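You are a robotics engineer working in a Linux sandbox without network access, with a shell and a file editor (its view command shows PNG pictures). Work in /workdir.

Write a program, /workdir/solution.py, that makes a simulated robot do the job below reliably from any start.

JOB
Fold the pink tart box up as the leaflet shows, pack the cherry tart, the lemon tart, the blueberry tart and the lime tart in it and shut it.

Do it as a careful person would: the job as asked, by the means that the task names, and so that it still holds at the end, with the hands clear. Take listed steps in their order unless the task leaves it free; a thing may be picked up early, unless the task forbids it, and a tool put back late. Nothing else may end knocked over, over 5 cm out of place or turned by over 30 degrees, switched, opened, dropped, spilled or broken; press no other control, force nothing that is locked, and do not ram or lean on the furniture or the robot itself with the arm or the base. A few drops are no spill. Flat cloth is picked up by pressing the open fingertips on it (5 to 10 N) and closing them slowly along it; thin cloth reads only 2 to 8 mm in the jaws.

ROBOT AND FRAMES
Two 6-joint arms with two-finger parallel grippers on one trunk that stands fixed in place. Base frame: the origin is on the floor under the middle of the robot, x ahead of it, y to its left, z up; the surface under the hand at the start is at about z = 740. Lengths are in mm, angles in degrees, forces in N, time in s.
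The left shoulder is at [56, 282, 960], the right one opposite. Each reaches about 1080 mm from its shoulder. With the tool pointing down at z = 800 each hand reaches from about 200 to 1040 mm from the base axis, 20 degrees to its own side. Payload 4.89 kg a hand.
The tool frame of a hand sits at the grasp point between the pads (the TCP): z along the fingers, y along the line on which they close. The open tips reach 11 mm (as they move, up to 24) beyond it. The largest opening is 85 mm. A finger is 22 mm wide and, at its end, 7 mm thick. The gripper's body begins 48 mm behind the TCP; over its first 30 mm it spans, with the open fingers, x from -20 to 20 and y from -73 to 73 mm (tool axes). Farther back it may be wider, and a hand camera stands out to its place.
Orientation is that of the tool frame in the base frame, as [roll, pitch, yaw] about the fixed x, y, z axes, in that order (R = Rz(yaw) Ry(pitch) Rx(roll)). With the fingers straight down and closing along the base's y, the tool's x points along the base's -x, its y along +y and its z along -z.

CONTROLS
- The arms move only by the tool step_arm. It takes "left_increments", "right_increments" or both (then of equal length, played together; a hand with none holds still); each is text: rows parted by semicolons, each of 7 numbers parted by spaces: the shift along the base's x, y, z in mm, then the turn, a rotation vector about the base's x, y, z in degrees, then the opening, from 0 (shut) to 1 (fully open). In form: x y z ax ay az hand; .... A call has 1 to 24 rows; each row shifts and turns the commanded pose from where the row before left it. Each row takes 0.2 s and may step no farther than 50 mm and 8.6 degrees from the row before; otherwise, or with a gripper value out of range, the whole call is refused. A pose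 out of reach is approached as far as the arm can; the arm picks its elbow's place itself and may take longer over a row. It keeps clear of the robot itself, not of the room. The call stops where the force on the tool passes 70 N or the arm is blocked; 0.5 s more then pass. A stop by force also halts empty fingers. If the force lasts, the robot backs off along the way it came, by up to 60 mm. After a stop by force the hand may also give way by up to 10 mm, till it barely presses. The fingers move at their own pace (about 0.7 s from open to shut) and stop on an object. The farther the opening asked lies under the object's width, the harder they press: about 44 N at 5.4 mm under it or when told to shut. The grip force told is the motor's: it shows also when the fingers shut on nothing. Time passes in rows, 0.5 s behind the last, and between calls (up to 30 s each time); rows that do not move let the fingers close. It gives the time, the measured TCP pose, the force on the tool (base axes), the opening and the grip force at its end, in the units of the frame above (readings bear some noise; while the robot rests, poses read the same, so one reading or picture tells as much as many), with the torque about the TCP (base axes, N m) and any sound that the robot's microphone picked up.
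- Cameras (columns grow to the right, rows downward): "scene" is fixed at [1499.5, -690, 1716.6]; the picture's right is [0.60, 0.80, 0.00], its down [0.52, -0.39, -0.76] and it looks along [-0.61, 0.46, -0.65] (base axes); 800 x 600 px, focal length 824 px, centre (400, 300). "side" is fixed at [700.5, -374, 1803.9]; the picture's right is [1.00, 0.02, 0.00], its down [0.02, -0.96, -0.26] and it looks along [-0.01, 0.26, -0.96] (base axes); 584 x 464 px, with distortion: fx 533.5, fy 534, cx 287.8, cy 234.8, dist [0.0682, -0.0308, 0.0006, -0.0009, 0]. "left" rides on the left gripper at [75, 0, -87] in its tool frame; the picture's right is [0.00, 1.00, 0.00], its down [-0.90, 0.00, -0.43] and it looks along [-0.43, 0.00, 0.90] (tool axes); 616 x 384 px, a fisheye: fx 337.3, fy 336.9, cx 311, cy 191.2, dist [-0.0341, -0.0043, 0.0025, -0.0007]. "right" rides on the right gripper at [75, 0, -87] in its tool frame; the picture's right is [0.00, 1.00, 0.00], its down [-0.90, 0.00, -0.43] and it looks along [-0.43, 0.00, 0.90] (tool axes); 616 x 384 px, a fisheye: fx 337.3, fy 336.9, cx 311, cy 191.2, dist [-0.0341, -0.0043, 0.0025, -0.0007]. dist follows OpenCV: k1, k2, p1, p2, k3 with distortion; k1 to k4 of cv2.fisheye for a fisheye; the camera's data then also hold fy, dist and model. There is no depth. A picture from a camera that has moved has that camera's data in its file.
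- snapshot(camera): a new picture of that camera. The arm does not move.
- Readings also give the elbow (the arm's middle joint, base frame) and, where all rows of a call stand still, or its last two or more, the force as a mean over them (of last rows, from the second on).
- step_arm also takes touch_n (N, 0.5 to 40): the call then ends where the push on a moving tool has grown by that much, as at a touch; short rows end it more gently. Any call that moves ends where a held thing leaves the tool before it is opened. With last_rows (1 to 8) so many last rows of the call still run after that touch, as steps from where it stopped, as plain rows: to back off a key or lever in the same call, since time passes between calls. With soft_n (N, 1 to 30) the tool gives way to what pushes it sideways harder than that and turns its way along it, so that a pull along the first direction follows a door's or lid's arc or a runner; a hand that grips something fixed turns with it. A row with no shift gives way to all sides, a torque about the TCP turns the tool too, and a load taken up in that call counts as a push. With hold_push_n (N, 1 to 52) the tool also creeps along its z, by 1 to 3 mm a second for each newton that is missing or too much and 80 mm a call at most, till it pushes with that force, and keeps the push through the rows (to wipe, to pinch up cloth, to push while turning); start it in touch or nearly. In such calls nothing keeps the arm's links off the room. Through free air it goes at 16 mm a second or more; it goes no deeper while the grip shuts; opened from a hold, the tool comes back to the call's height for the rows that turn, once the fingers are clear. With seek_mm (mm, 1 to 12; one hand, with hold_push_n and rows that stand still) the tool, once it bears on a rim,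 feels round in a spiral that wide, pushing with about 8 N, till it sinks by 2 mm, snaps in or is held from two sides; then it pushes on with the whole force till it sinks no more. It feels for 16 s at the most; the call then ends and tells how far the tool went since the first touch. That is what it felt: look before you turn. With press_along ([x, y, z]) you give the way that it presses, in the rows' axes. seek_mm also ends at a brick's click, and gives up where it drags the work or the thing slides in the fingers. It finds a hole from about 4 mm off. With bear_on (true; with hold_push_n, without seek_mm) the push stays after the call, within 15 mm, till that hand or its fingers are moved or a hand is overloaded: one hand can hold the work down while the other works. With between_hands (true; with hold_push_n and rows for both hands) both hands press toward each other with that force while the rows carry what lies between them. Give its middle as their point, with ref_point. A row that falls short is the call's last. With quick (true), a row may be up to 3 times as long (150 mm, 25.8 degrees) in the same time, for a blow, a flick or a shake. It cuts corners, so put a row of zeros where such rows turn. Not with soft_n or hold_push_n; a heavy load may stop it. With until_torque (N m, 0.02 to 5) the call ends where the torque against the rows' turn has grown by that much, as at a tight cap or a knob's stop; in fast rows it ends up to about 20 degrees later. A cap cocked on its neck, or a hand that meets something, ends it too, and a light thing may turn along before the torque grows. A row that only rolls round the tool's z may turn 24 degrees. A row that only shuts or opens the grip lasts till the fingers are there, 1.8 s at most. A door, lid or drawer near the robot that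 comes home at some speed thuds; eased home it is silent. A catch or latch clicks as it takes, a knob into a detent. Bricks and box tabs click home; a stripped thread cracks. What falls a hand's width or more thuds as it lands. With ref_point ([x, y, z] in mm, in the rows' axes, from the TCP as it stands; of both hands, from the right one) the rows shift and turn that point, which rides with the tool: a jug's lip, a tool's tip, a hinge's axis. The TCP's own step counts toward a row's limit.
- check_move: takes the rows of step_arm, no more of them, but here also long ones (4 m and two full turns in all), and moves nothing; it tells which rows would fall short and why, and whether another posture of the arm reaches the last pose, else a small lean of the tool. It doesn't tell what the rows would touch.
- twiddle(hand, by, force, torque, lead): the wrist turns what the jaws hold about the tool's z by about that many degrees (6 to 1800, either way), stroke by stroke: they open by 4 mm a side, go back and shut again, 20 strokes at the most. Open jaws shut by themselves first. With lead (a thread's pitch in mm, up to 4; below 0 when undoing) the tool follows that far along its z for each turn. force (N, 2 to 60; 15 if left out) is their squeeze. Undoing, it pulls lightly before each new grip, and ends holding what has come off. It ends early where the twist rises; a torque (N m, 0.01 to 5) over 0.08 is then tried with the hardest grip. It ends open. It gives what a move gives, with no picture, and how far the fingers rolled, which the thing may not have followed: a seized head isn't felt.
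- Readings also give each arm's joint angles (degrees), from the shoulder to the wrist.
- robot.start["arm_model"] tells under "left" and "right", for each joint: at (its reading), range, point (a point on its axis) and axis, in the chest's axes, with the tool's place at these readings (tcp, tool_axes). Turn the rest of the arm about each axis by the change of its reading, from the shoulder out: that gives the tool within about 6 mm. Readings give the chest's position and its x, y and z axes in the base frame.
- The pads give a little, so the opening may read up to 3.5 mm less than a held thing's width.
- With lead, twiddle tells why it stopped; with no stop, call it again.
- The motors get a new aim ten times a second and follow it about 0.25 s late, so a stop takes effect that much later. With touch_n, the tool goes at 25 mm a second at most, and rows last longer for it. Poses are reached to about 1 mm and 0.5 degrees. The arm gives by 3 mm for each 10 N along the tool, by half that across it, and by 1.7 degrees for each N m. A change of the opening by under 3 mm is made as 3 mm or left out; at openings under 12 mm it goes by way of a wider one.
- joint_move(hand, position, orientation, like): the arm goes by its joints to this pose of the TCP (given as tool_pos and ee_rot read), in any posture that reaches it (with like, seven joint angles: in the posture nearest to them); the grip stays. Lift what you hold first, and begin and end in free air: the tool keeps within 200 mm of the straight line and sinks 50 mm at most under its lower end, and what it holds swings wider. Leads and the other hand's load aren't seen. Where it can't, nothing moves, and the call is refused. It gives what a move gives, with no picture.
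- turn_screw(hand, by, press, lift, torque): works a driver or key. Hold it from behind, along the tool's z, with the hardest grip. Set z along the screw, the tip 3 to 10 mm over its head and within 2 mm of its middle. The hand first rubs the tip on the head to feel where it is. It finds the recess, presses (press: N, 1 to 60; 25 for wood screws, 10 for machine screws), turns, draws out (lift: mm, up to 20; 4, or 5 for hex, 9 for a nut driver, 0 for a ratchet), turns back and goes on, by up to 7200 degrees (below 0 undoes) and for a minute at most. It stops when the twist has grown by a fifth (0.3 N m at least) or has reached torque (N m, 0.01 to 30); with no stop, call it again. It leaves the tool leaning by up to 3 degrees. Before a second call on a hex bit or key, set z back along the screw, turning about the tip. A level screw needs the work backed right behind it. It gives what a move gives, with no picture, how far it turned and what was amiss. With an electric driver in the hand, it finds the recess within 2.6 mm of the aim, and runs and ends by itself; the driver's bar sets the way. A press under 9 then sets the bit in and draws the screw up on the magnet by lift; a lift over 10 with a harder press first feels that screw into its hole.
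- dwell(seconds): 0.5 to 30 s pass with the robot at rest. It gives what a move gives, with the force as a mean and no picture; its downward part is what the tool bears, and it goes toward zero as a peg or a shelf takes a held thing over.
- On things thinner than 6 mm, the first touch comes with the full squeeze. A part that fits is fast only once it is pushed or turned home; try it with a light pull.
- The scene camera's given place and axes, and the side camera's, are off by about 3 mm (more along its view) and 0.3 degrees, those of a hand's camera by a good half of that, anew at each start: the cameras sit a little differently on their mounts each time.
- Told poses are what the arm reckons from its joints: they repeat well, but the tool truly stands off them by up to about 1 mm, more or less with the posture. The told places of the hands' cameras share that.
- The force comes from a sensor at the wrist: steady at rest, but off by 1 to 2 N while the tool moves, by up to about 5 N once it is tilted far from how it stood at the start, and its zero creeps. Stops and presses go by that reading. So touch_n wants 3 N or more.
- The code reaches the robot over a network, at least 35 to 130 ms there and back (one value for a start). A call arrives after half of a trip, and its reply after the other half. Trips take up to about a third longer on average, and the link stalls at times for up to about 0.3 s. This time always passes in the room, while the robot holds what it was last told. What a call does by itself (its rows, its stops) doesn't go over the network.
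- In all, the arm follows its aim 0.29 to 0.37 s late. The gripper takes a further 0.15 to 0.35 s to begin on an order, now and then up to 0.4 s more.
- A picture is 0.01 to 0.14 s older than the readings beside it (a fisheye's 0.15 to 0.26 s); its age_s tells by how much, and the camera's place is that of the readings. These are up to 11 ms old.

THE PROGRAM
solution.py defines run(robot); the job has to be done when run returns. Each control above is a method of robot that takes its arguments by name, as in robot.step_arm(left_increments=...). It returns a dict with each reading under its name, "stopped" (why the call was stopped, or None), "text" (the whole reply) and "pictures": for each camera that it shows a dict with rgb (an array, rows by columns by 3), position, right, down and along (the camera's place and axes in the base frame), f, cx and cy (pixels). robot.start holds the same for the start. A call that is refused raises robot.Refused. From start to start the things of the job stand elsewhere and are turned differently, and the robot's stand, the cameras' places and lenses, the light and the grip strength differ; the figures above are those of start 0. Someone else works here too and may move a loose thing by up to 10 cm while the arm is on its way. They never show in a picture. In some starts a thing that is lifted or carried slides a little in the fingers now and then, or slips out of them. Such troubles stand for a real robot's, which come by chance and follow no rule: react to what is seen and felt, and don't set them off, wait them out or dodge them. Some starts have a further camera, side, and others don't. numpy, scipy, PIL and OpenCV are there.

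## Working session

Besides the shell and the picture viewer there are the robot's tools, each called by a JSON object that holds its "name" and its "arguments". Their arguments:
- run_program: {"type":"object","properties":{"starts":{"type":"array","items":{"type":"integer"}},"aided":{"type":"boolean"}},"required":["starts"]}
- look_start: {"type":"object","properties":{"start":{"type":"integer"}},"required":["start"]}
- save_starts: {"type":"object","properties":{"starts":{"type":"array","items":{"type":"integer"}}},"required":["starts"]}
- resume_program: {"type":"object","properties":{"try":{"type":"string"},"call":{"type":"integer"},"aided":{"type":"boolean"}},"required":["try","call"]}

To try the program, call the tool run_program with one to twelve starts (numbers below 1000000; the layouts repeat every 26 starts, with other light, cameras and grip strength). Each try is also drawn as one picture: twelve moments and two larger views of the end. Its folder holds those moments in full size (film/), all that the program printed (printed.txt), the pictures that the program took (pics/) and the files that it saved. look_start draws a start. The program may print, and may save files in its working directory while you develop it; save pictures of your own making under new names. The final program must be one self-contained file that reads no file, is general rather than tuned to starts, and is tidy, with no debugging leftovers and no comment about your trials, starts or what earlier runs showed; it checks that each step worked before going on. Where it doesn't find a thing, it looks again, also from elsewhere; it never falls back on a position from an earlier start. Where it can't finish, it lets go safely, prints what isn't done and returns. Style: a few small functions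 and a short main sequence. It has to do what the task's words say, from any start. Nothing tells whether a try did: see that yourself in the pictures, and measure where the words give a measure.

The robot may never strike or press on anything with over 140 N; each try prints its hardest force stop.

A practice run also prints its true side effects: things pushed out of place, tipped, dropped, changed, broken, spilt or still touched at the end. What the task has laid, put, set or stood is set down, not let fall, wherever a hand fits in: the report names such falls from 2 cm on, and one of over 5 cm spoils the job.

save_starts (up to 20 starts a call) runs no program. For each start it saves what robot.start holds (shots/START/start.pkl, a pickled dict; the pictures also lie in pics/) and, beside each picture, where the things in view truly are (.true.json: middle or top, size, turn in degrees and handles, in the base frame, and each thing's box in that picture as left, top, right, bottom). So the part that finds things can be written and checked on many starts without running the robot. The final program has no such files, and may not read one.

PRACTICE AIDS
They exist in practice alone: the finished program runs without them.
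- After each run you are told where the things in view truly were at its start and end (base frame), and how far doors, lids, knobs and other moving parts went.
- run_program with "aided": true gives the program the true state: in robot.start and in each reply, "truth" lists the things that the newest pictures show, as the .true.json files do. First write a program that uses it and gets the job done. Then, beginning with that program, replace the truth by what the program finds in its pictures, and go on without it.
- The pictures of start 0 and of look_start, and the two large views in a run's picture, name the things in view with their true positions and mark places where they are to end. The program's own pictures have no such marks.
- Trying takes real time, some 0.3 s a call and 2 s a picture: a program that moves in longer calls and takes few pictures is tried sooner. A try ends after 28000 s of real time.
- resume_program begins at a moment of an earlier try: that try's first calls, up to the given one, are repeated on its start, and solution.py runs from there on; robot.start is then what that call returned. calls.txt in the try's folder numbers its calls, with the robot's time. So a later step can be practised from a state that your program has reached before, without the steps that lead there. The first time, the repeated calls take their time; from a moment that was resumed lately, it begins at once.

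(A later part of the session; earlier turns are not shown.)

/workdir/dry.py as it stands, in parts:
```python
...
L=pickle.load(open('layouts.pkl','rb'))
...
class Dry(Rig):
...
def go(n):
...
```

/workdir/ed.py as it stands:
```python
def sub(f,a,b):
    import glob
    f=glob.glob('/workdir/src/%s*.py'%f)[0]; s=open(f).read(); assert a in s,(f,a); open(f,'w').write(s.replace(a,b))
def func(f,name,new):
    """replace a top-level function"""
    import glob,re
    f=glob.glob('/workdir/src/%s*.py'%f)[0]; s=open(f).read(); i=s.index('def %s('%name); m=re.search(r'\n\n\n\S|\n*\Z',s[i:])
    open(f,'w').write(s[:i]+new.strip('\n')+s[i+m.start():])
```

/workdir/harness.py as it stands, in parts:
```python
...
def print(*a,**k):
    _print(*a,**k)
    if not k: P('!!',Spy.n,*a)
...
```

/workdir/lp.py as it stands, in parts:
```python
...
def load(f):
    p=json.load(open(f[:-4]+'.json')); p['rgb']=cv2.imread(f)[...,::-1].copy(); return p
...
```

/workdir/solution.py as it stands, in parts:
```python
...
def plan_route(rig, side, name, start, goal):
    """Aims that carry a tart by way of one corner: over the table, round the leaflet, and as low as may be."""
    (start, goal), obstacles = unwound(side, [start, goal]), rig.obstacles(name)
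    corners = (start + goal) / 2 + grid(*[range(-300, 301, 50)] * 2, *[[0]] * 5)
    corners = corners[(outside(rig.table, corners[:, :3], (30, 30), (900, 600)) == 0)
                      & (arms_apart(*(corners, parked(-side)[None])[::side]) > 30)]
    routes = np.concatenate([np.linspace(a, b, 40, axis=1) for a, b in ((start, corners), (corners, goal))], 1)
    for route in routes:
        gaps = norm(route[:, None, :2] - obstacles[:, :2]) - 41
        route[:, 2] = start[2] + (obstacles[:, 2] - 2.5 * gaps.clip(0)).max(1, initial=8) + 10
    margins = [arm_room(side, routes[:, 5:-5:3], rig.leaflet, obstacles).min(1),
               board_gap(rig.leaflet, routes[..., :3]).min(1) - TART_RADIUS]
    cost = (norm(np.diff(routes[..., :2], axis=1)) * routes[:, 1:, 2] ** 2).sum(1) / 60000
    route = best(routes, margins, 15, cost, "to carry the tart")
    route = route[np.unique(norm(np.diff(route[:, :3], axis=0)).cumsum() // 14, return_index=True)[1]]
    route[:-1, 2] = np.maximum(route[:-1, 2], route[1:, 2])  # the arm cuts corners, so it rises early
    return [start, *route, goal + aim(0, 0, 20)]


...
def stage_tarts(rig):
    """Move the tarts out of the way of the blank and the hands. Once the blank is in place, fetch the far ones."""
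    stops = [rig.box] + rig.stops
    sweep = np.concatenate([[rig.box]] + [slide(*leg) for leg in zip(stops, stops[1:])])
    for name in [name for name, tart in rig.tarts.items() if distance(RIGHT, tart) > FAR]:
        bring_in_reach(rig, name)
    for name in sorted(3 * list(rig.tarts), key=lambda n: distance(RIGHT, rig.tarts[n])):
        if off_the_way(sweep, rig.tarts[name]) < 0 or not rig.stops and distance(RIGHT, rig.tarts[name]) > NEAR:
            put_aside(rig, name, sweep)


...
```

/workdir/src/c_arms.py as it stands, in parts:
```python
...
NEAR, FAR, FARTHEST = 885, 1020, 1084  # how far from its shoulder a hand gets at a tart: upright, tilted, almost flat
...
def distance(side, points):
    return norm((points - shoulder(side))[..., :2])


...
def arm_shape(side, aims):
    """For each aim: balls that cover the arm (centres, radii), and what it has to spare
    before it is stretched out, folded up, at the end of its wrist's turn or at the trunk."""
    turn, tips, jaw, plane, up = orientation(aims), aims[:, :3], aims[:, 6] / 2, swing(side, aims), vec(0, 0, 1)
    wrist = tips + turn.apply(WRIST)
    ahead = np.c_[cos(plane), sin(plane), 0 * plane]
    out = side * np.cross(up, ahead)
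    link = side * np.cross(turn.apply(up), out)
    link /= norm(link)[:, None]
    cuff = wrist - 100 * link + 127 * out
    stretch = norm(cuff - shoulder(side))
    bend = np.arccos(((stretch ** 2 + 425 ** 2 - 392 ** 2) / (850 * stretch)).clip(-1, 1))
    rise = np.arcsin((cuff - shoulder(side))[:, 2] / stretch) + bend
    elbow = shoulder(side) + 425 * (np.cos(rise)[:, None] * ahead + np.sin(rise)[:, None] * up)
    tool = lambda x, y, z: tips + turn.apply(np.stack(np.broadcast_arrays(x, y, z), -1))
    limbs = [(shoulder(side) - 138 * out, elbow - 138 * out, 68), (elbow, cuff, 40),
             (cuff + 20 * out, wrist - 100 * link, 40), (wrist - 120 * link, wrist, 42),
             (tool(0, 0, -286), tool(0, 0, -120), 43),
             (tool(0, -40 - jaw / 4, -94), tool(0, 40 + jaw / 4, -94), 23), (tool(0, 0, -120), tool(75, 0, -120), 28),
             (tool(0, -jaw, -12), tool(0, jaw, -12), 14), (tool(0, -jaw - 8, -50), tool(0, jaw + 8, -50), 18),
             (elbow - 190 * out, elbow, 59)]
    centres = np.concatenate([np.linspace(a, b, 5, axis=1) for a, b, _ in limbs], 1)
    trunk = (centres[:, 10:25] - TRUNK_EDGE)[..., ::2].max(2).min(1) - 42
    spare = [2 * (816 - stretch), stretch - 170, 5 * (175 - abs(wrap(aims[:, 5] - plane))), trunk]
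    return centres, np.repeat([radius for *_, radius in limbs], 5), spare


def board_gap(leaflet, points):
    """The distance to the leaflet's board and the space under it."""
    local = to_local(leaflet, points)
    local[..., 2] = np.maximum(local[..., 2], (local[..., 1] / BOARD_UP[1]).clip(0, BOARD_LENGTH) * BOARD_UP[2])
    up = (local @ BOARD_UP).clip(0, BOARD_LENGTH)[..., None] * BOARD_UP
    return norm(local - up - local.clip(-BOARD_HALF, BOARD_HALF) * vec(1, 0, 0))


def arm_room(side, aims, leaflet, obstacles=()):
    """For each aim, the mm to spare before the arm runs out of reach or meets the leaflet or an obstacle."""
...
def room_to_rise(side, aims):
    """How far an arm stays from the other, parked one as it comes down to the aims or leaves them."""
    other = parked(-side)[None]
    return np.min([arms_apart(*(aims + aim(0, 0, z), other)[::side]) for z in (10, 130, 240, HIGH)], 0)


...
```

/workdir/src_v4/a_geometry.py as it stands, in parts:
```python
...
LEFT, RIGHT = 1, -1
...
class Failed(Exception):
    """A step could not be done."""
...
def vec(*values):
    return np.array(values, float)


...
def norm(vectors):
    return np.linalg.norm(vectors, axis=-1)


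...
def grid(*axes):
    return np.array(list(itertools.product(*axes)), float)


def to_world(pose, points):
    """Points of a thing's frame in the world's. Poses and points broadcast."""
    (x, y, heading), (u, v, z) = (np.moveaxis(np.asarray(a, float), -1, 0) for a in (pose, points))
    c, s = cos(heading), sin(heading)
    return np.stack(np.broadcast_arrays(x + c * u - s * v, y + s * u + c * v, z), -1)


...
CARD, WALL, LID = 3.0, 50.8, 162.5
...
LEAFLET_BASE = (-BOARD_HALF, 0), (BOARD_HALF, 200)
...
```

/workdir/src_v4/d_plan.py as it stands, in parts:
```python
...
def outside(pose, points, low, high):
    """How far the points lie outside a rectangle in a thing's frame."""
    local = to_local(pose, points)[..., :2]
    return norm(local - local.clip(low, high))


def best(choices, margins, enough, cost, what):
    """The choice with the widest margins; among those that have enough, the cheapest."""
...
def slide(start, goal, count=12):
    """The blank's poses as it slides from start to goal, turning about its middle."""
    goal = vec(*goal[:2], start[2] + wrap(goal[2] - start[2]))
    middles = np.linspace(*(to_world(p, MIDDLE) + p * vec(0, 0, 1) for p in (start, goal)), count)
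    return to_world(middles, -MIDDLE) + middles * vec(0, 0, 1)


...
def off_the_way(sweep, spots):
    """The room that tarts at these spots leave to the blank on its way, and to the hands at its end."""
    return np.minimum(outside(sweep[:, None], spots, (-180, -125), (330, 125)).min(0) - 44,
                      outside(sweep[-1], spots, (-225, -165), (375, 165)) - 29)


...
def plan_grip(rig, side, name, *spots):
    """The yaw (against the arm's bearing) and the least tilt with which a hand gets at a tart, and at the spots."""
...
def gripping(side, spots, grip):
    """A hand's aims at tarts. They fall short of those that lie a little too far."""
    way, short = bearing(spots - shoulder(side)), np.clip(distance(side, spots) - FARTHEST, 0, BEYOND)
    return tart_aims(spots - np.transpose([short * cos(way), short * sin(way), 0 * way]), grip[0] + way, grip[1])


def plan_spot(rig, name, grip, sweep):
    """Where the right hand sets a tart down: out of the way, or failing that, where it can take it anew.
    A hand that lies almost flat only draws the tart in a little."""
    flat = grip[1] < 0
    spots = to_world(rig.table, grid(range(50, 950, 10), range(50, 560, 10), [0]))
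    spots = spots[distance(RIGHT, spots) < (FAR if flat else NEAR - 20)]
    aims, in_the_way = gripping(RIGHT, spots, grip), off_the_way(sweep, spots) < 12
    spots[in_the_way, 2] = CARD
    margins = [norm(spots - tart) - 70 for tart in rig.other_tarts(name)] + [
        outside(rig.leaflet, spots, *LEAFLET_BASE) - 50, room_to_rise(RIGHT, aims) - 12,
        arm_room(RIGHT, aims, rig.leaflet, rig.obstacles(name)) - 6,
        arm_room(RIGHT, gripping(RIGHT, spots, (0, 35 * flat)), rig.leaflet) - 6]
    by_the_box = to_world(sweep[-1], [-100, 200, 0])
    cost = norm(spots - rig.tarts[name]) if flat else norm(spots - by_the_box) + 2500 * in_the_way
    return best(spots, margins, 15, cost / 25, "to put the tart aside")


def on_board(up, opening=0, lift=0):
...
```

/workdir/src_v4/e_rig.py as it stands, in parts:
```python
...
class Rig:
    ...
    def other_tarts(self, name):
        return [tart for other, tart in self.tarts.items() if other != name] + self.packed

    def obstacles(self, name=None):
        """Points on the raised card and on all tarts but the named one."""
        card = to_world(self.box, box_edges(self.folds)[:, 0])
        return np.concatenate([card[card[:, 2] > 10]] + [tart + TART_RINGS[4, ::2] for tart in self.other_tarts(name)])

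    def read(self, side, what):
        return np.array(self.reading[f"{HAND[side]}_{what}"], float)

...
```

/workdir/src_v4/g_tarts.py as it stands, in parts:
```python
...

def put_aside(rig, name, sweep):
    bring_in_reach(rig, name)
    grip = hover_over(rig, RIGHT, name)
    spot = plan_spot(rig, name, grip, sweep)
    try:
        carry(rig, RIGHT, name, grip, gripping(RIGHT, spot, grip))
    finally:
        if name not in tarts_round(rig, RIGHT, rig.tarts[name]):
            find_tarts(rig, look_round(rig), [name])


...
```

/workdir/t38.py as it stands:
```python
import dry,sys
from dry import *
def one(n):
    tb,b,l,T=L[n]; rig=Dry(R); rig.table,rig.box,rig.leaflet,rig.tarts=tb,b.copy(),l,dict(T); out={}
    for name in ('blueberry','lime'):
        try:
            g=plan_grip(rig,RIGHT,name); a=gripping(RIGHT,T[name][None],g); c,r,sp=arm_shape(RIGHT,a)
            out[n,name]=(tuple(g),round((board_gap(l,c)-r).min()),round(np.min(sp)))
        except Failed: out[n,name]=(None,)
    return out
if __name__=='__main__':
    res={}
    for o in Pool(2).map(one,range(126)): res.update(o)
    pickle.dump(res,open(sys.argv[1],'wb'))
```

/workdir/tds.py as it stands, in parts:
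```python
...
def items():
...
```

```bash
cd /workdir && python3 - <<'E'
from ed import *
sub('c',"tool(0, jaw + 8, -50), 18)","tool(0, jaw + 8, -50), 10)")
E
OMP_NUM_THREADS=1 python3 t38.py g1.pkl; python3 - <<'E'
import pickle
a,b=(pickle.load(open('/workdir/g%d.pkl'%i,'rb')) for i in (0,1))
for k in a:
    if a[k][0]!=b[k][0]: print(k,str(a[k]).replace('np.float64',''),str(b[k]).replace('np.float64',''))
E
cat > t40.py <<'E'
"""staging dry run with perturbed tarts: counts carries and reports tarts left in the way"""
import dry,sys
from dry import *
def one(job):
    n,seed=job; tb,b,l,T=L0[n]; r=np.random.default_rng(seed*1000+n)
    T={k:v+vec(*r.normal(0,3,2),0)*(seed>0) for k,v in T.items()}
    L[n]=(tb+vec(*r.normal(0,3,2),r.normal(0,.3))*(seed>0),b+vec(*r.normal(0,2,2),0)*(seed>0),l+vec(*r.normal(0,3,2),r.normal(0,1))*(seed>0),T)
    log=[]
    def ca(rig,side,name,grip,goal,real=dry.__dict__.setdefault('_carry',dry.carry)):
        log.append('%s%d'%(name[:2],grip[1])); real(rig,side,name,grip,goal)
    def st(rig,real=dry.__dict__.setdefault('_stage',dry.stage_tarts)):
        real(rig); stops=[rig.box]+rig.stops; sweep=np.concatenate([[rig.box]]+[slide(*leg) for leg in zip(stops,stops[1:])])
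        for k,t in rig.tarts.items():
            if off_the_way(sweep,t)<0: log.append('INWAY %s %d'%(k,off_the_way(sweep,t).item()))
    dry.carry=ca; dry.stage_tarts=st; st.__name__='stage'
    dry.STEPS=[0,(st,),(fold_side,RIGHT),(haul,),(st,)]
    _,out,M=go(n); return n,seed,log,out
L0=dict(L) if isinstance(L,dict) else dict(enumerate(L))
if __name__=='__main__':
    tot=0; jobs=[(n,s) for n in eval(sys.argv[1]) for s in eval(sys.argv[2])]
    for n,s,log,out in Pool(2).map(one,jobs,1):
        tot+=len(log); out=[o for o in out if 'coax' not in str(o)]
        if len(log)>6 or out or any('IN' in x for x in log): print(n,s,*log,*out)
    print('carries per try',tot/len(jobs))
E
time OMP_NUM_THREADS=1 python3 t40.py 'range(26)' '(1,2,3)'
```

```text
(1, 'blueberry') (((-165.0), (-52.0)), 20, 17) (((-160.0), (-52.0)), 7, 9)
(17, 'lime') (((160.0), (-45.0)), 61, 39) (((0.0), (35.0)), 65, 22)
(34, 'lime') (((-160.0), (-45.0)), 28, 35) (((-150.0), (-52.0)), 24, 26)
(44, 'blueberry') (((-165.0), (-45.0)), 311, 51) (((160.0), (-45.0)), 278, 33)
(45, 'blueberry') (((35.0), (35.0)), 19, 48) (((45.0), (35.0)), 15, 17)
(47, 'lime') (((-15.0), (35.0)), 102, 63) (((20.0), (35.0)), 124, 62)
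(56, 'blueberry') (((-160.0), (-45.0)), 230, 40) (((-155.0), (-45.0)), 237, 30)
(57, 'blueberry') (((-5.0), (35.0)), 20, 25) (((0.0), (35.0)), 18, 27)
(60, 'blueberry') (((20.0), (35.0)), 122, 35) (((-15.0), (35.0)), 80, 36)
(72, 'blueberry') (((-155.0), (-45.0)), 226, 38) (((-165.0), (-45.0)), 214, 56)
(83, 'blueberry') (((15.0), (25.0)), 13, 46) (((25.0), (25.0)), 10, 34)
(83, 'lime') (((155.0), (-45.0)), 57, 31) (((-10.0), (35.0)), 70, 21)
(86, 'lime') (((-165.0), (-45.0)), 159, 36) (((-160.0), (-45.0)), 164, 28)
(99, 'lime') (((-155.0), (-45.0)), 123, 36) (((0.0), (35.0)), 110, 20)
(100, 'lime') (((35.0), (35.0)), 239, 36) (((-30.0), (35.0)), 183, 39)
(104, 'blueberry') (((45.0), (25.0)), 19, 19) (((50.0), (35.0)), 18, 46)
(111, 'lime') (((35.0), (35.0)), 36, 48) (((40.0), (35.0)), 32, 33)
(123, 'lime') (((-165.0), (-52.0)), 197, 27) (((-175.0), (-45.0)), 194, 19)
Still running in the background as job /tmp/bash_jobs.1000/1b347c8eb408 (pid 10418).
```

```bash
tail -n +19 /tmp/bash_jobs.1000/1b347c8eb408/stdout; cat /tmp/bash_jobs.1000/1b347c8eb408/stderr
```

```text
0 1 bl-45 ch0 le0 bl-52 bl35 li-45 li35
0 2 bl-45 ch0 le0 bl-52 bl35 li-45 li35
carries per try 4.089743589743589

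real	10m44.902s
user	16m21.301s
sys	4m3.899s
```

```bash
cd /workdir && python3 - <<'E'
from ed import *
func('d','plan_spot','''
def plan_spot(rig, name, grip, sweep):
    """Where the right hand sets a tart down: out of the way and near, or failing that, where it can take it anew.
    A hand that lies almost flat only draws the tart in a little."""
    flat = grip[1] < 0
    spots = to_world(rig.table, grid(range(50, 950, 10), range(50, 560, 10), [0]))
    spots = spots[distance(RIGHT, spots) < (FAR if flat or rig.stops else NEAR - 20)]
    aims, far = gripping(RIGHT, spots, grip), distance(RIGHT, spots) > NEAR - 20
    intrusion = (12 - off_the_way(sweep, spots)).clip(0)
    spots[intrusion > 0, 2] = CARD
    margins = [norm(spots - tart) - 70 for tart in rig.other_tarts(name)] + [
        outside(rig.leaflet, spots, *LEAFLET_BASE) - 50, room_to_rise(RIGHT, aims) - 12,
        arm_room(RIGHT, aims, rig.leaflet, rig.obstacles(name)) - 6,
        arm_room(RIGHT, gripping(RIGHT, spots, (0, 35 * (far | flat))), rig.leaflet) - 6]
    cost = norm(spots - to_world(sweep[-1], [-100, 200, 0])) + 500 * far + 1200 * (intrusion > 0) + 30 * intrusion
    return best(spots, margins, 15, (norm(spots - rig.tarts[name]) if flat else cost) / 25, "to put the tart aside")
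''')
sub('g','''            put_aside(rig, name, sweep)
''','''            put_aside(rig, name, sweep)
    if any(off_the_way(sweep, tart) < -10 for tart in rig.tarts.values()):
        raise Failed("a tart is still in the way")
''')
s=open('t40.py').read()
s=s.replace("    log=[]\n","    log=[]\n    if n==5 and seed>10: L[n][3]['blueberry']+=vec(-12,10,0)\n").replace("log.append('%s%d'%(name[:2],grip[1]))","log.append('%s%d>%d,%d'%(name[:2],grip[1],*goal[:2]))").replace("len(log)>6","len(log)>int(sys.argv[3])")
open('t40.py','w').write(s)
E
time OMP_NUM_THREADS=1 python3 t40.py '[5]' '(0,11,12,13)' 0
```

```text
5 0 li-52>965,153 ch0>448,255 le0>348,275 li-52>928,113 li35>528,274 bl35>618,224
5 11 li-52>957,153 ch0>433,232 bl25>343,282 li-45>912,139 li35>513,261
5 12 li-52>961,157 ch0>334,297 le0>464,266 bl25>325,377 li-52>914,134 li35>983,-45 li25>564,256
5 13 li-52>958,155 ch0>448,249 le0>348,259 bl25>528,269 li-52>908,140 li35>338,339
carries per try 6.0
real	0m42.947s
user	1m3.103s
sys	0m16.498s
```

```bash
cd /workdir; (OMP_NUM_THREADS=1 python3 dry.py 5; OMP_NUM_THREADS=1 python3 t40.py 'range(26,126)' '(0,)' 7) > dry.out 2>&1; cat dry.out
```

```text
Still running in the background as job /tmp/bash_jobs.1000/087deed49795 (pid 10523).
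```

```bash
cd /workdir && cat dry.out
```

```text
2 coax right 1102
25 coax right 1092
70 0 ch0>402,76 bl0>383,167 FAIL stage no room to move the leaflet
120 0 le0>532,48 ch0>567,126 li25>637,155 FAIL stage no room to carry the tart
carries per try 4.04
```

```bash
cd /workdir && cat > t41.py <<'E'
import dry,sys
from dry import *
real=dry.best
def b(choices,margins,enough,cost,what):
    try: return real(choices,margins,enough,cost,what)
    except Failed:
        if 'grip' not in what:
            m=np.array(margins); i=m.min(0).argmax(); print(what,m[:,i].round(),m.max(1).round())
            f=sys._getframe(1).f_locals; rig=f['rig']; print(f['name'],rig.tarts,'leaf',rig.leaflet,'box',rig.box,'table',rig.table)
            if 'carry' in what:
                r=choices[i][5:-5:3]; print(f['start'],f['goal']); c,ra,sp=arm_shape(f['side'],r)
                print(np.round(sp).min(1),(board_gap(rig.leaflet,c)-ra).min(1).round(),(KDTree(f['obstacles']).query(c)[0]-ra).min(1).round(),board_gap(rig.leaflet,choices[i][:6,:3]).round())
        raise
dry.best=b
for n in (120,70): print(go(n)[1])
E
OMP_NUM_THREADS=1 python3 t41.py
```

```text
to carry the tart [-12. -12.] [-12.  -5.]
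lime {'cherry': array([567.32336111, 126.95918476,   0.        ]), 'lemon': array([532.56521235,  48.90874533,   0.        ]), 'blueberry': array([ 881.17373218, -716.89783246,    0.        ]), 'lime': array([1055.55444856, -455.22938662,    0.        ])} leaf [ 730.36799116 -167.38618025  -43.63679736] box [ 438.76156719 -167.48412921  -48.56085688] table [ 194.89818649 -179.96016834  -44.56085688]
[ 1.05555445e+03 -4.55229387e+02  5.80356436e+00 -2.49843620e+01
  8.84114121e-01 -2.02666290e+00  7.20000000e+01] [637.81517982 155.78458146   5.80356436 -17.70875882 -17.64652547
  44.89914648  72.        ]
[196. 237. 828. 126.] [ 65.  31.  -3. -10.  -5.  -0.   4.   9.  14.  19.  23.  34.  38.  27.
  20.   8.  -4. -12.  -7.  -2.  -3.  -8.  -3.   1.] [222. 230. 238. 221. 198. 179. 166. 159. 150. 123.  79.  37.  22.  10.
  14.  14.  14.  14.  17.  14.  14.  14.  14.  15.] [224. 207. 191. 174. 158. 141.]
['FAIL stage_tarts no room to carry the tart']
to move the leaflet [162.  -5. 274.   2.] [180.  34. 886. 342.]
lime {'cherry': array([402.67638587,  76.95614824,   0.        ]), 'lemon': array([250.08837225, 129.41878578,   0.        ]), 'blueberry': array([383.41468719, 167.11704311,   0.        ]), 'lime': array([935.59077824,  77.26682159,   0.        ])} leaf [678.70146447  70.712051    -2.59354815] box [ 520.62338438 -174.01896117   -8.46959484] table [ 189.65096192 -291.31028894   -0.46959484]
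['FAIL stage_tarts no room to move the leaflet']
```

```bash
cd /workdir && cat > t42.py <<'E'
import dry,sys
from dry import *
g=pickle.load(open('g1.pkl','rb'))
for (n,name),v in g.items():
    if v[0] is None:
        tb,b,l,T=L[n]; rig=Dry(R); rig.table,rig.box,rig.leaflet,rig.tarts=tb,b.copy(),l,{k:t for k,t in T.items() if k in(name,'cherry')}
        try: alone=plan_grip(rig,RIGHT,name)
        except Failed: alone=None
        print(n,name,round(distance(RIGHT,T[name])),alone,end='; ')
E
OMP_NUM_THREADS=1 python3 t42.py
```

```text
0 blueberry 1170 None; 5 lime 1174 None; 27 lime 1182 None; 28 blueberry 1164 None; 31 blueberry 1110 None; 46 blueberry 1093 None; 50 blueberry 1178 None; 50 lime 1219 None; 58 blueberry 1137 None; 66 lime 1176 None; 68 blueberry 1148 None; 70 lime 1007 None; 71 lime 1156 None; 73 lime 1191 None; 78 lime 1190 None; 87 blueberry 1173 None; 88 lime 1143 None; 89 blueberry 1113 None; 96 blueberry 1186 None; 102 lime 1126 None; 103 blueberry 1122 None; 109 blueberry 1142 None; 112 lime 1126 None; 114 blueberry 1280 None; 119 lime 1110 None; 122 blueberry 1010 None; 124 blueberry 1135 None; 
```

```bash
cd /workdir && python3 - <<'E'
from ed import *
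sub('g',"if distance(RIGHT, tart) > FAR]","if distance(RIGHT, tart) > NEAR]")
sub('d',"range(-300, 301, 50)","range(-400, 401, 50)")
E
OMP_NUM_THREADS=1 python3 t41.py | cut -c1-200; ./F; awk 'length>120' solution.py; cp solution.py final_v5.py; rm -rf src_v5; cp -r src src_v5
```

```text
[]
[]
1348 solution.py
```

{"name": "run_program", "arguments": {"starts": [324,325,326,327,328,329,330,331,332,333,334,335]}}

```text
start 324: the program ran to its end; ended at 1237 s after 565 calls; force stops 0; side effects: none; picture: runs/110_start324/film.png
truly, at the start (base frame, mm): pink tart box middle [592.0, -145.0, 741.0], turned -92.0 degrees; cherry tart middle [254.0, -73.0, 750.0], turned 0.0 degrees; pink tart box inside top [594.0, -145.0, 743.0], turned -92.0 degrees; lemon tart middle [301.0, -208.0, 750.0], turned 0.0 degrees; blueberry tart middle [1047.0, -237.0, 750.0], turned -126.0 degrees; lime tart middle [952.0, 84.0, 750.0], turned 70.0 degrees; box leaflet middle [547.0, 143.0, 873.0], turned 10.0 degrees; pink tart box right back ear middle [700.0, -256.0, 741.0], turned to 0.0 degrees (shut 90.0, open 0.0); pink tart box right side middle [588.0, -252.0, 741.0], turned to -0.0 degrees (shut 90.0, open 0.0); pink tart box right lid wing middle [811.0, -250.0, 741.0], turned to 0.0 degrees (shut 90.0, open 0.0); pink tart box left side middle [595.0, -38.0, 741.0], turned to -0.0 degrees (shut 90.0, open 0.0); pink tart box left back ear middle [707.0, -42.0, 741.0], turned to 0.0 degrees (shut 90.0, open 0.0); pink tart box right front ear middle [476.0, -249.0, 741.0], turned to -0.0 degrees (shut 90.0, open 0.0); pink tart box left front ear middle [483.0, -35.0, 741.0], turned to -0.0 degrees (shut 90.0, open 0.0); pink tart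 box back wall middle [704.0, -149.0, 741.0], turned to -0.0 degrees (shut 90.0, open 0.0); pink tart box left lid wing middle [818.0, -56.0, 741.0], turned to 0.0 degrees (shut 90.0, open 0.0)
truly, at the end (base frame, mm): pink tart box middle [505.0, -189.0, 741.0], turned -98.0 degrees; cherry tart middle [469.0, -216.0, 753.0], turned -17.0 degrees; pink tart box inside top [507.0, -190.0, 743.0], turned -98.0 degrees; lemon tart middle [540.0, -228.0, 753.0], turned -83.0 degrees; blueberry tart middle [541.0, -162.0, 753.0], turned -112.0 degrees; lime tart middle [481.0, -155.0, 753.0], turned -20.0 degrees; pink tart box right side middle [494.0, -270.0, 767.0], turned to 89.5 degrees (shut 90.0, open 0.0); pink tart box right lid wing middle [497.0, -266.0, 769.0], turned to 90.3 degrees (shut 90.0, open 0.0)
truly, parts that move: pink tart box right back ear turns from 90 (shut) to 0 (open) degrees: 0 at the start, -19 to 172 on the way, 89.6 at the end; pink tart box right side turns from 90 (shut) to 0 (open) degrees: -0 at the start, -0 to 143.7 on the way, 89.5 at the end; pink tart box right lid wing turns from 90 (shut) to 0 (open) degrees: 0 at the start, 0 to 172 on the way, 90.3 at the end; pink tart box left side turns from 90 (shut) to 0 (open) degrees: -0 at the start, -0 to 143.2 on the way, 89.5 at the end; pink tart box left back ear turns from 90 (shut) to 0 (open) degrees: 0 at the start, -17.8 to 172 on the way, 89.6 at the end; pink tart box right front ear turns from 90 (shut) to 0 (open) degrees: -0 at the start, -19 to 147.7 on the way, 89.6 at the end; pink tart box left front ear turns from 90 (shut) to 0 (open) degrees: -0 at the start, -17.8 to 150.2 on the way, 89.6 at the end; pink tart box back wall turns from 90 (shut) to 0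 (open) degrees: -0 at the start, -1.5 to 90.5 on the way, 89.8 at the end
pack: there is no tart in the jaws
pack: there is no tart in the jaws

start 325: the program ran to its end; ended at 1139 s after 534 calls; force stops 0; side effects: none; picture: runs/110_start325/film.png
truly, at the start (base frame, mm): pink tart box middle [590.0, -87.0, 741.0], turned -91.0 degrees; cherry tart middle [318.0, -133.0, 750.0], turned -30.0 degrees; pink tart box inside top [592.0, -87.0, 743.0], turned -91.0 degrees; lemon tart middle [339.0, 32.0, 750.0], turned -57.0 degrees; blueberry tart middle [1019.0, -149.0, 750.0], turned -27.0 degrees; lime tart middle [1024.0, 45.0, 750.0], turned -154.0 degrees; box leaflet middle [700.0, 241.0, 873.0], turned -3.0 degrees; pink tart box left front ear middle [480.0, 22.0, 741.0], turned to -0.0 degrees (shut 90.0, open 0.0); pink tart box right side middle [588.0, -194.0, 741.0], turned to -0.0 degrees (shut 90.0, open 0.0); pink tart box left side middle [592.0, 20.0, 741.0], turned to -0.0 degrees (shut 90.0, open 0.0); pink tart box right front ear middle [476.0, -192.0, 741.0], turned to -0.0 degrees (shut 90.0, open 0.0); pink tart box right back ear middle [700.0, -196.0, 741.0], turned to 0.0 degrees (shut 90.0, open 0.0); pink tart box left back ear middle [704.0, 18.0, 741.0], turned to 0.0 degrees (shut 90.0, open 0.0); pink tart box front wall middle [478.0, -85.0, 741.0], turned to -0.0 degrees (shut 90.0, open 0.0); pink tart box wall top middle [449.0, -84.0, 741.0], turned to -0.0 degrees (shut 90.0, open 0.0); pink tart box inner wall middle [421.0, -83.0, 741.0], turned to -0.0 degrees (shut 90.0, open 0.0)
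truly, at the end (base frame, mm): pink tart box middle [525.0, -100.0, 741.0], turned -102.0 degrees; cherry tart middle [489.0, -126.0, 753.0], turned -93.0 degrees; pink tart box inside top [526.0, -100.0, 743.0], turned -102.0 degrees; lemon tart middle [554.0, -142.0, 753.0], turned -171.0 degrees; blueberry tart middle [568.0, -74.0, 753.0], turned -10.0 degrees; lime tart middle [502.0, -62.0, 753.0], turned 111.0 degrees
truly, parts that move: pink tart box left front ear turns from 90 (shut) to 0 (open) degrees: -0 at the start, -18.2 to 147.9 on the way, 89.6 at the end; pink tart box right side turns from 90 (shut) to 0 (open) degrees: -0 at the start, -0 to 144.4 on the way, 89.5 at the end; pink tart box left side turns from 90 (shut) to 0 (open) degrees: -0 at the start, -0 to 143.4 on the way, 89.5 at the end; pink tart box right front ear turns from 90 (shut) to 0 (open) degrees: -0 at the start, -20.5 to 148.2 on the way, 89.6 at the end; pink tart box right back ear turns from 90 (shut) to 0 (open) degrees: 0 at the start, -20.5 to 172 on the way, 89.7 at the end; pink tart box left back ear turns from 90 (shut) to 0 (open) degrees: 0 at the start, -18.1 to 172 on the way, 89.7 at the end; pink tart box front wall turns from 90 (shut) to 0 (open) degrees: -0 at the start, -0 to 91.7 on the way, 89.4 at the end; pink tart box wall top turns from 90 (shut) to 0 (open) degrees: -0 at the start, -0 to 98.5 on the way, 90.6 at the end

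start 326: the program ran to its end; ended at 1147 s after 493 calls; force stops 0; side effects: none; picture: runs/110_start326/film.png
truly, at the start (base frame, mm): pink tart box middle [621.0, -379.0, 741.0], turned -119.0 degrees; cherry tart middle [425.0, -181.0, 750.0], turned 132.0 degrees; pink tart box inside top [623.0, -379.0, 743.0], turned -119.0 degrees; lemon tart middle [465.0, -91.0, 750.0], turned -161.0 degrees; blueberry tart middle [844.0, -709.0, 750.0], turned -158.0 degrees; lime tart middle [1046.0, -553.0, 750.0], turned 105.0 degrees; pink tart box right front ear middle [471.0, -419.0, 741.0], turned to -0.0 degrees (shut 90.0, open 0.0); pink tart box right side middle [570.0, -473.0, 741.0], turned to -0.0 degrees (shut 90.0, open 0.0); pink tart box front wall middle [522.0, -325.0, 741.0], turned to -0.0 degrees (shut 90.0, open 0.0); pink tart box wall top middle [497.0, -311.0, 741.0], turned to -0.0 degrees (shut 90.0, open 0.0); pink tart box inner wall middle [472.0, -298.0, 741.0], turned to -0.0 degrees (shut 90.0, open 0.0); pink tart box right back ear middle [668.0, -526.0, 741.0], turned to 0.0 degrees (shut 90.0, open 0.0); box leaflet middle [797.0, -64.0, 873.0], turned -40.0 degrees; pink tart box back wall middle [720.0, -432.0, 741.0], turned to -0.0 degrees (shut 90.0, open 0.0); pink tart box left front ear middle [573.0, -231.0, 741.0], turned to -0.0 degrees (shut 90.0, open 0.0); pink tart box left side middle [672.0, -284.0, 741.0], turned to -0.0 degrees (shut 90.0, open 0.0)
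truly, at the end (base frame, mm): pink tart box middle [441.0, -171.0, 741.0], turned -136.0 degrees; cherry tart middle [397.0, -171.0, 753.0], turned 115.0 degrees; pink tart box inside top [442.0, -173.0, 743.0], turned -136.0 degrees; lemon tart middle [441.0, -217.0, 753.0], turned -95.0 degrees; blueberry tart middle [491.0, -172.0, 753.0], turned -140.0 degrees; lime tart middle [441.0, -124.0, 753.0], turned 180.0 degrees; pink tart box right back ear middle [461.0, -268.0, 767.0], turned to 89.6 degrees (shut 90.0, open 0.0)
truly, parts that move: pink tart box right front ear turns from 90 (shut) to 0 (open) degrees: -0 at the start, -16.9 to 146.2 on the way, 89.6 at the end; pink tart box right side turns from 90 (shut) to 0 (open) degrees: -0 at the start, -0 to 142.8 on the way, 89.5 at the end; pink tart box front wall turns from 90 (shut) to 0 (open) degrees: -0 at the start, -0 to 93.2 on the way, 89.4 at the end; pink tart box wall top turns from 90 (shut) to 0 (open) degrees: -0 at the start, -0 to 97.8 on the way, 90.2 at the end; pink tart box inner wall turns from 90 (shut) to 0 (open) degrees: -0 at the start, -0 to 108.7 on the way, 89 at the end; pink tart box right back ear turns from 90 (shut) to 0 (open) degrees: 0 at the start, -16.9 to 172 on the way, 89.6 at the end; pink tart box back wall turns from 90 (shut) to 0 (open) degrees: -0 at the start, -2.7 to 90.5 on the way, 89.8 at the end; pink tart box left front ear turns from 90 (shut) to 0 (open) degrees: -0 at the start, -16 to 148.9 on the way, 89.6 at the end

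start 327: the program ran to its end; ended at 1026 s after 467 calls; force stops 0; side effects: none; picture: runs/110_start327/film.png
truly, at the start (base frame, mm): pink tart box middle [680.0, -90.0, 741.0], turned -128.0 degrees; cherry tart middle [487.0, 77.0, 750.0], turned 129.0 degrees; pink tart box inside top [681.0, -91.0, 743.0], turned -128.0 degrees; lemon tart middle [621.0, 244.0, 750.0], turned 86.0 degrees; blueberry tart middle [921.0, -463.0, 750.0], turned 45.0 degrees; lime tart middle [1071.0, -441.0, 750.0], turned -42.0 degrees; pink tart box right back ear middle [702.0, -244.0, 741.0], turned to 0.0 degrees (shut 90.0, open 0.0); pink tart box right side middle [614.0, -175.0, 741.0], turned to -0.0 degrees (shut 90.0, open 0.0); pink tart box right lid wing middle [796.0, -304.0, 741.0], turned to 0.0 degrees (shut 90.0, open 0.0); pink tart box inner wall middle [546.0, 14.0, 741.0], turned to -0.0 degrees (shut 90.0, open 0.0); pink tart box right front ear middle [525.0, -106.0, 741.0], turned to -0.0 degrees (shut 90.0, open 0.0); pink tart box left front ear middle [657.0, 63.0, 741.0], turned to -0.0 degrees (shut 90.0, open 0.0); pink tart box wall top middle [568.0, -4.0, 741.0], turned to -0.0 degrees (shut 90.0, open 0.0); pink tart box front wall middle [591.0, -21.0, 741.0], turned to -0.0 degrees (shut 90.0, open 0.0); pink tart box back wall middle [768.0, -160.0, 741.0], turned to -0.0 degrees (shut 90.0, open 0.0); pink tart box lid middle [853.0, -225.0, 741.0], turned to 0.0 degrees (shut 90.0, open 0.0)
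truly, at the end (base frame, mm): pink tart box middle [534.0, 10.0, 741.0], turned -126.0 degrees; cherry tart middle [492.0, 3.0, 753.0], turned 66.0 degrees; pink tart box inside top [535.0, 9.0, 743.0], turned -126.0 degrees; lemon tart middle [543.0, -36.0, 753.0], turned 137.0 degrees; blueberry tart middle [578.0, 18.0, 753.0], turned 55.0 degrees; lime tart middle [529.0, 55.0, 753.0], turned 57.0 degrees
truly, parts that move: pink tart box right back ear turns from 90 (shut) to 0 (open) degrees: 0 at the start, -17.4 to 172 on the way, 89.6 at the end; pink tart box right side turns from 90 (shut) to 0 (open) degrees: -0 at the start, -0 to 143 on the way, 89.5 at the end; pink tart box right lid wing turns from 90 (shut) to 0 (open) degrees: 0 at the start, 0 to 172 on the way, 90.5 at the end; pink tart box inner wall turns from 90 (shut) to 0 (open) degrees: -0 at the start, -0 to 109 on the way, 89.4 at the end; pink tart box right front ear turns from 90 (shut) to 0 (open) degrees: -0 at the start, -17.4 to 149.2 on the way, 89.6 at the end; pink tart box left front ear turns from 90 (shut) to 0 (open) degrees: -0 at the start, -16.8 to 142.4 on the way, 89.6 at the end; pink tart box wall top turns from 90 (shut) to 0 (open) degrees: -0 at the start, -0 to 97.3 on the way, 89.8 at the end; pink tart box front wall turns from 90 (shut) to 0 (open) degrees: -0 at the start, -0 to 90.9 on the way, 89.4 at the end

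start 328: the program ran to its end; ended at 1094 s after 512 calls; force stops 0; side effects: none; picture: runs/110_start328/film.png
truly, at the start (base frame, mm): pink tart box middle [542.0, 23.0, 741.0], turned -92.0 degrees; cherry tart middle [274.0, -183.0, 750.0], turned 72.0 degrees; pink tart box inside top [544.0, 23.0, 743.0], turned -92.0 degrees; lemon tart middle [259.0, 40.0, 750.0], turned 89.0 degrees; blueberry tart middle [1059.0, -69.0, 750.0], turned 75.0 degrees; lime tart middle [948.0, -146.0, 750.0], turned 134.0 degrees; pink tart box left side middle [546.0, 130.0, 741.0], turned to -0.0 degrees (shut 90.0, open 0.0); box leaflet middle [752.0, 242.0, 873.0], turned -5.0 degrees; pink tart box left front ear middle [434.0, 134.0, 741.0], turned to -0.0 degrees (shut 90.0, open 0.0); pink tart box left back ear middle [658.0, 125.0, 741.0], turned to 0.0 degrees (shut 90.0, open 0.0); pink tart box right back ear middle [650.0, -88.0, 741.0], turned to 0.0 degrees (shut 90.0, open 0.0); pink tart box right side middle [538.0, -84.0, 741.0], turned to -0.0 degrees (shut 90.0, open 0.0); pink tart box front wall middle [430.0, 27.0, 741.0], turned to -0.0 degrees (shut 90.0, open 0.0); pink tart box wall top middle [401.0, 29.0, 741.0], turned to -0.0 degrees (shut 90.0, open 0.0); pink tart box back wall middle [654.0, 19.0, 741.0], turned to -0.0 degrees (shut 90.0, open 0.0); pink tart box inner wall middle [373.0, 30.0, 741.0], turned to -0.0 degrees (shut 90.0, open 0.0)
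truly, at the end (base frame, mm): pink tart box middle [520.0, -86.0, 741.0], turned -99.0 degrees; cherry tart middle [484.0, -113.0, 753.0], turned 42.0 degrees; pink tart box inside top [521.0, -86.0, 743.0], turned -99.0 degrees; lemon tart middle [550.0, -125.0, 753.0], turned -30.0 degrees; blueberry tart middle [561.0, -59.0, 753.0], turned 106.0 degrees; lime tart middle [496.0, -50.0, 753.0], turned 61.0 degrees
truly, parts that move: pink tart box left side turns from 90 (shut) to 0 (open) degrees: -0 at the start, -0 to 143 on the way, 89.5 at the end; pink tart box left front ear turns from 90 (shut) to 0 (open) degrees: -0 at the start, -17.3 to 151.4 on the way, 89.6 at the end; pink tart box left back ear turns from 90 (shut) to 0 (open) degrees: 0 at the start, -17.2 to 172 on the way, 89.6 at the end; pink tart box right back ear turns from 90 (shut) to 0 (open) degrees: 0 at the start, -18.7 to 172 on the way, 89.6 at the end; pink tart box right side turns from 90 (shut) to 0 (open) degrees: -0 at the start, -0 to 143.6 on the way, 89.5 at the end; pink tart box front wall turns from 90 (shut) to 0 (open) degrees: -0 at the start, -0.1 to 94.3 on the way, 89.4 at the end; pink tart box wall top turns from 90 (shut) to 0 (open) degrees: -0 at the start, -0 to 96.9 on the way, 92.1 at the end; pink tart box back wall turns from 90 (shut) to 0 (open) degrees: -0 at the start, -1.4 to 90.5 on the way, 90 at the end

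start 329: the program did not end by itself; ended at 55 s after 23 calls; force stops 0; side effects: none; picture: runs/110_start329/film.png
truly, at the start (base frame, mm): pink tart box middle [648.0, -109.0, 741.0], turned -113.0 degrees; cherry tart middle [361.0, -126.0, 750.0], turned 40.0 degrees; pink tart box inside top [650.0, -109.0, 743.0], turned -113.0 degrees; lemon tart middle [355.0, 141.0, 750.0], turned -151.0 degrees; blueberry tart middle [897.0, 71.0, 750.0], turned -13.0 degrees; lime tart middle [990.0, 62.0, 750.0], turned -47.0 degrees; box leaflet middle [704.0, 239.0, 873.0], turned 3.0 degrees; pink tart box right back ear middle [710.0, -250.0, 741.0], turned to 0.0 degrees (shut 90.0, open 0.0); pink tart box right side middle [607.0, -207.0, 741.0], turned to -0.0 degrees (shut 90.0, open 0.0); pink tart box right lid wing middle [816.0, -284.0, 741.0], turned to 0.0 degrees (shut 90.0, open 0.0); pink tart box right front ear middle [503.0, -164.0, 741.0], turned to -0.0 degrees (shut 90.0, open 0.0); pink tart box back wall middle [752.0, -152.0, 741.0], turned to -0.0 degrees (shut 90.0, open 0.0); pink tart box lid middle [850.0, -193.0, 741.0], turned to -0.0 degrees (shut 90.0, open 0.0); pink tart box left front ear middle [586.0, 34.0, 741.0], turned to -0.0 degrees (shut 90.0, open 0.0); pink tart box front wall middle [545.0, -65.0, 741.0], turned to -0.0 degrees (shut 90.0, open 0.0); pink tart box left side middle [690.0, -10.0, 741.0], turned to -0.0 degrees (shut 90.0, open 0.0)
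truly, at the end (base frame, mm): pink tart box middle [648.0, -109.0, 741.0], turned -113.0 degrees; cherry tart middle [361.0, -126.0, 750.0], turned 40.0 degrees; pink tart box inside top [650.0, -109.0, 743.0], turned -113.0 degrees; lemon tart middle [355.0, 141.0, 750.0], turned -151.0 degrees; blueberry tart middle [897.0, 71.0, 750.0], turned -13.0 degrees; lime tart middle [990.0, 62.0, 750.0], turned -47.0 degrees; pink tart box right front ear middle [503.0, -164.0, 741.0], turned to -0.0 degrees (shut 90.0, open 0.0); pink tart box inner wall middle [492.0, -43.0, 741.0], turned to -0.0 degrees (shut 90.0, open 0.0); pink tart box wall top middle [518.0, -54.0, 741.0], turned to -0.0 degrees (shut 90.0, open 0.0); pink tart box front wall middle [545.0, -65.0, 741.0], turned to -0.0 degrees (shut 90.0, open 0.0); pink tart box right side middle [607.0, -207.0, 741.0], turned to -0.0 degrees (shut 90.0, open 0.0); pink tart box left front ear middle [586.0, 34.0, 741.0], turned to -0.0 degrees (shut 90.0, open 0.0); pink tart box left side middle [690.0, -10.0, 741.0], turned to -0.0 degrees (shut 90.0, open 0.0); pink tart box right back ear middle [710.0, -250.0, 741.0], turned to 0.0 degrees (shut 90.0, open 0.0); pink tart box back wall middle [752.0, -152.0, 741.0], turned to -0.0 degrees (shut 90.0, open 0.0); pink tart box left back ear middle [793.0, -53.0, 741.0], turned to 0.0 degrees (shut 90.0, open 0.0)
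truly, parts that move: pink tart box right back ear turns from 90 (shut) to 0 (open) degrees: 0 at the start, 0 to 0 on the way, 0 at the end; pink tart box right side turns from 90 (shut) to 0 (open) degrees: -0 at the start, -0 to -0 on the way, -0 at the end; pink tart box right lid wing turns from 90 (shut) to 0 (open) degrees: 0 at the start, 0 to 0 on the way, 0 at the end; pink tart box right front ear turns from 90 (shut) to 0 (open) degrees: -0 at the start, -0 to -0 on the way, -0 at the end; pink tart box back wall turns from 90 (shut) to 0 (open) degrees: -0 at the start, -0 to -0 on the way, -0 at the end; pink tart box lid turns from 90 (shut) to 0 (open) degrees: -0 at the start, -0 to -0 on the way, -0 at the end; pink tart box left front ear turns from 90 (shut) to 0 (open) degrees: -0 at the start, -0 to -0 on the way, -0 at the end; pink tart box front wall turns from 90 (shut) to 0 (open) degrees: -0 at the start, -0 to -0 on the way, -0 at the end

start 330: the program ran to its end; ended at 1146 s after 539 calls; force stops 0; side effects: none; picture: runs/110_start330/film.png
truly, at the start (base frame, mm): pink tart box middle [552.0, -30.0, 741.0], turned -122.0 degrees; cherry tart middle [317.0, -94.0, 750.0], turned 152.0 degrees; pink tart box inside top [554.0, -31.0, 743.0], turned -122.0 degrees; lemon tart middle [351.0, 139.0, 750.0], turned 69.0 degrees; blueberry tart middle [999.0, -181.0, 750.0], turned -117.0 degrees; lime tart middle [954.0, 142.0, 750.0], turned -121.0 degrees; box leaflet middle [659.0, 272.0, 873.0], turned 0.0 degrees; pink tart box right lid wing middle [691.0, -229.0, 741.0], turned to 0.0 degrees (shut 90.0, open 0.0); pink tart box right back ear middle [591.0, -179.0, 741.0], turned to 0.0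 degrees (shut 90.0, open 0.0); pink tart box left front ear middle [513.0, 120.0, 741.0], turned to -0.0 degrees (shut 90.0, open 0.0); pink tart box lid middle [739.0, -145.0, 741.0], turned to 0.0 degrees (shut 90.0, open 0.0); pink tart box lid flap middle [826.0, -198.0, 741.0], turned to 0.0 degrees (shut 90.0, open 0.0); pink tart box back wall middle [648.0, -89.0, 741.0], turned to -0.0 degrees (shut 90.0, open 0.0); pink tart box left side middle [608.0, 62.0, 741.0], turned to -0.0 degrees (shut 90.0, open 0.0); pink tart box right side middle [496.0, -121.0, 741.0], turned to -0.0 degrees (shut 90.0, open 0.0); pink tart box wall top middle [432.0, 44.0, 741.0], turned to -0.0 degrees (shut 90.0, open 0.0)
truly, at the end (base frame, mm): pink tart box middle [517.0, -89.0, 741.0], turned -100.0 degrees; cherry tart middle [482.0, -114.0, 753.0], turned 148.0 degrees; pink tart box inside top [519.0, -89.0, 743.0], turned -100.0 degrees; lemon tart middle [548.0, -129.0, 753.0], turned -47.0 degrees; blueberry tart middle [557.0, -62.0, 753.0], turned -97.0 degrees; lime tart middle [492.0, -50.0, 753.0], turned 150.0 degrees
truly, parts that move: pink tart box right lid wing turns from 90 (shut) to 0 (open) degrees: 0 at the start, 0 to 172 on the way, 90.7 at the end; pink tart box right back ear turns from 90 (shut) to 0 (open) degrees: 0 at the start, -19.6 to 172 on the way, 89.6 at the end; pink tart box left front ear turns from 90 (shut) to 0 (open) degrees: -0 at the start, -19.3 to 149.7 on the way, 89.6 at the end; pink tart box lid turns from 90 (shut) to 0 (open) degrees: 0 at the start, -0.8 to 92.3 on the way, 92.3 at the end; pink tart box lid flap turns from 90 (shut) to 0 (open) degrees: 0 at the start, 0 to 109.2 on the way, 87.8 at the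 end; pink tart box back wall turns from 90 (shut) to 0 (open) degrees: -0 at the start, -2.9 to 90.5 on the way, 90 at the end; pink tart box left side turns from 90 (shut) to 0 (open) degrees: -0 at the start, -0 to 143.9 on the way, 89.5 at the end; pink tart box right side turns from 90 (shut) to 0 (open) degrees: -0 at the start, -0 to 144 on the way, 89.5 at the end
pack: there is no tart in the jaws

start 331: the program ran to its end; ended at 1148 s after 520 calls; force stops 0; side effects: none; picture: runs/110_start331/film.png
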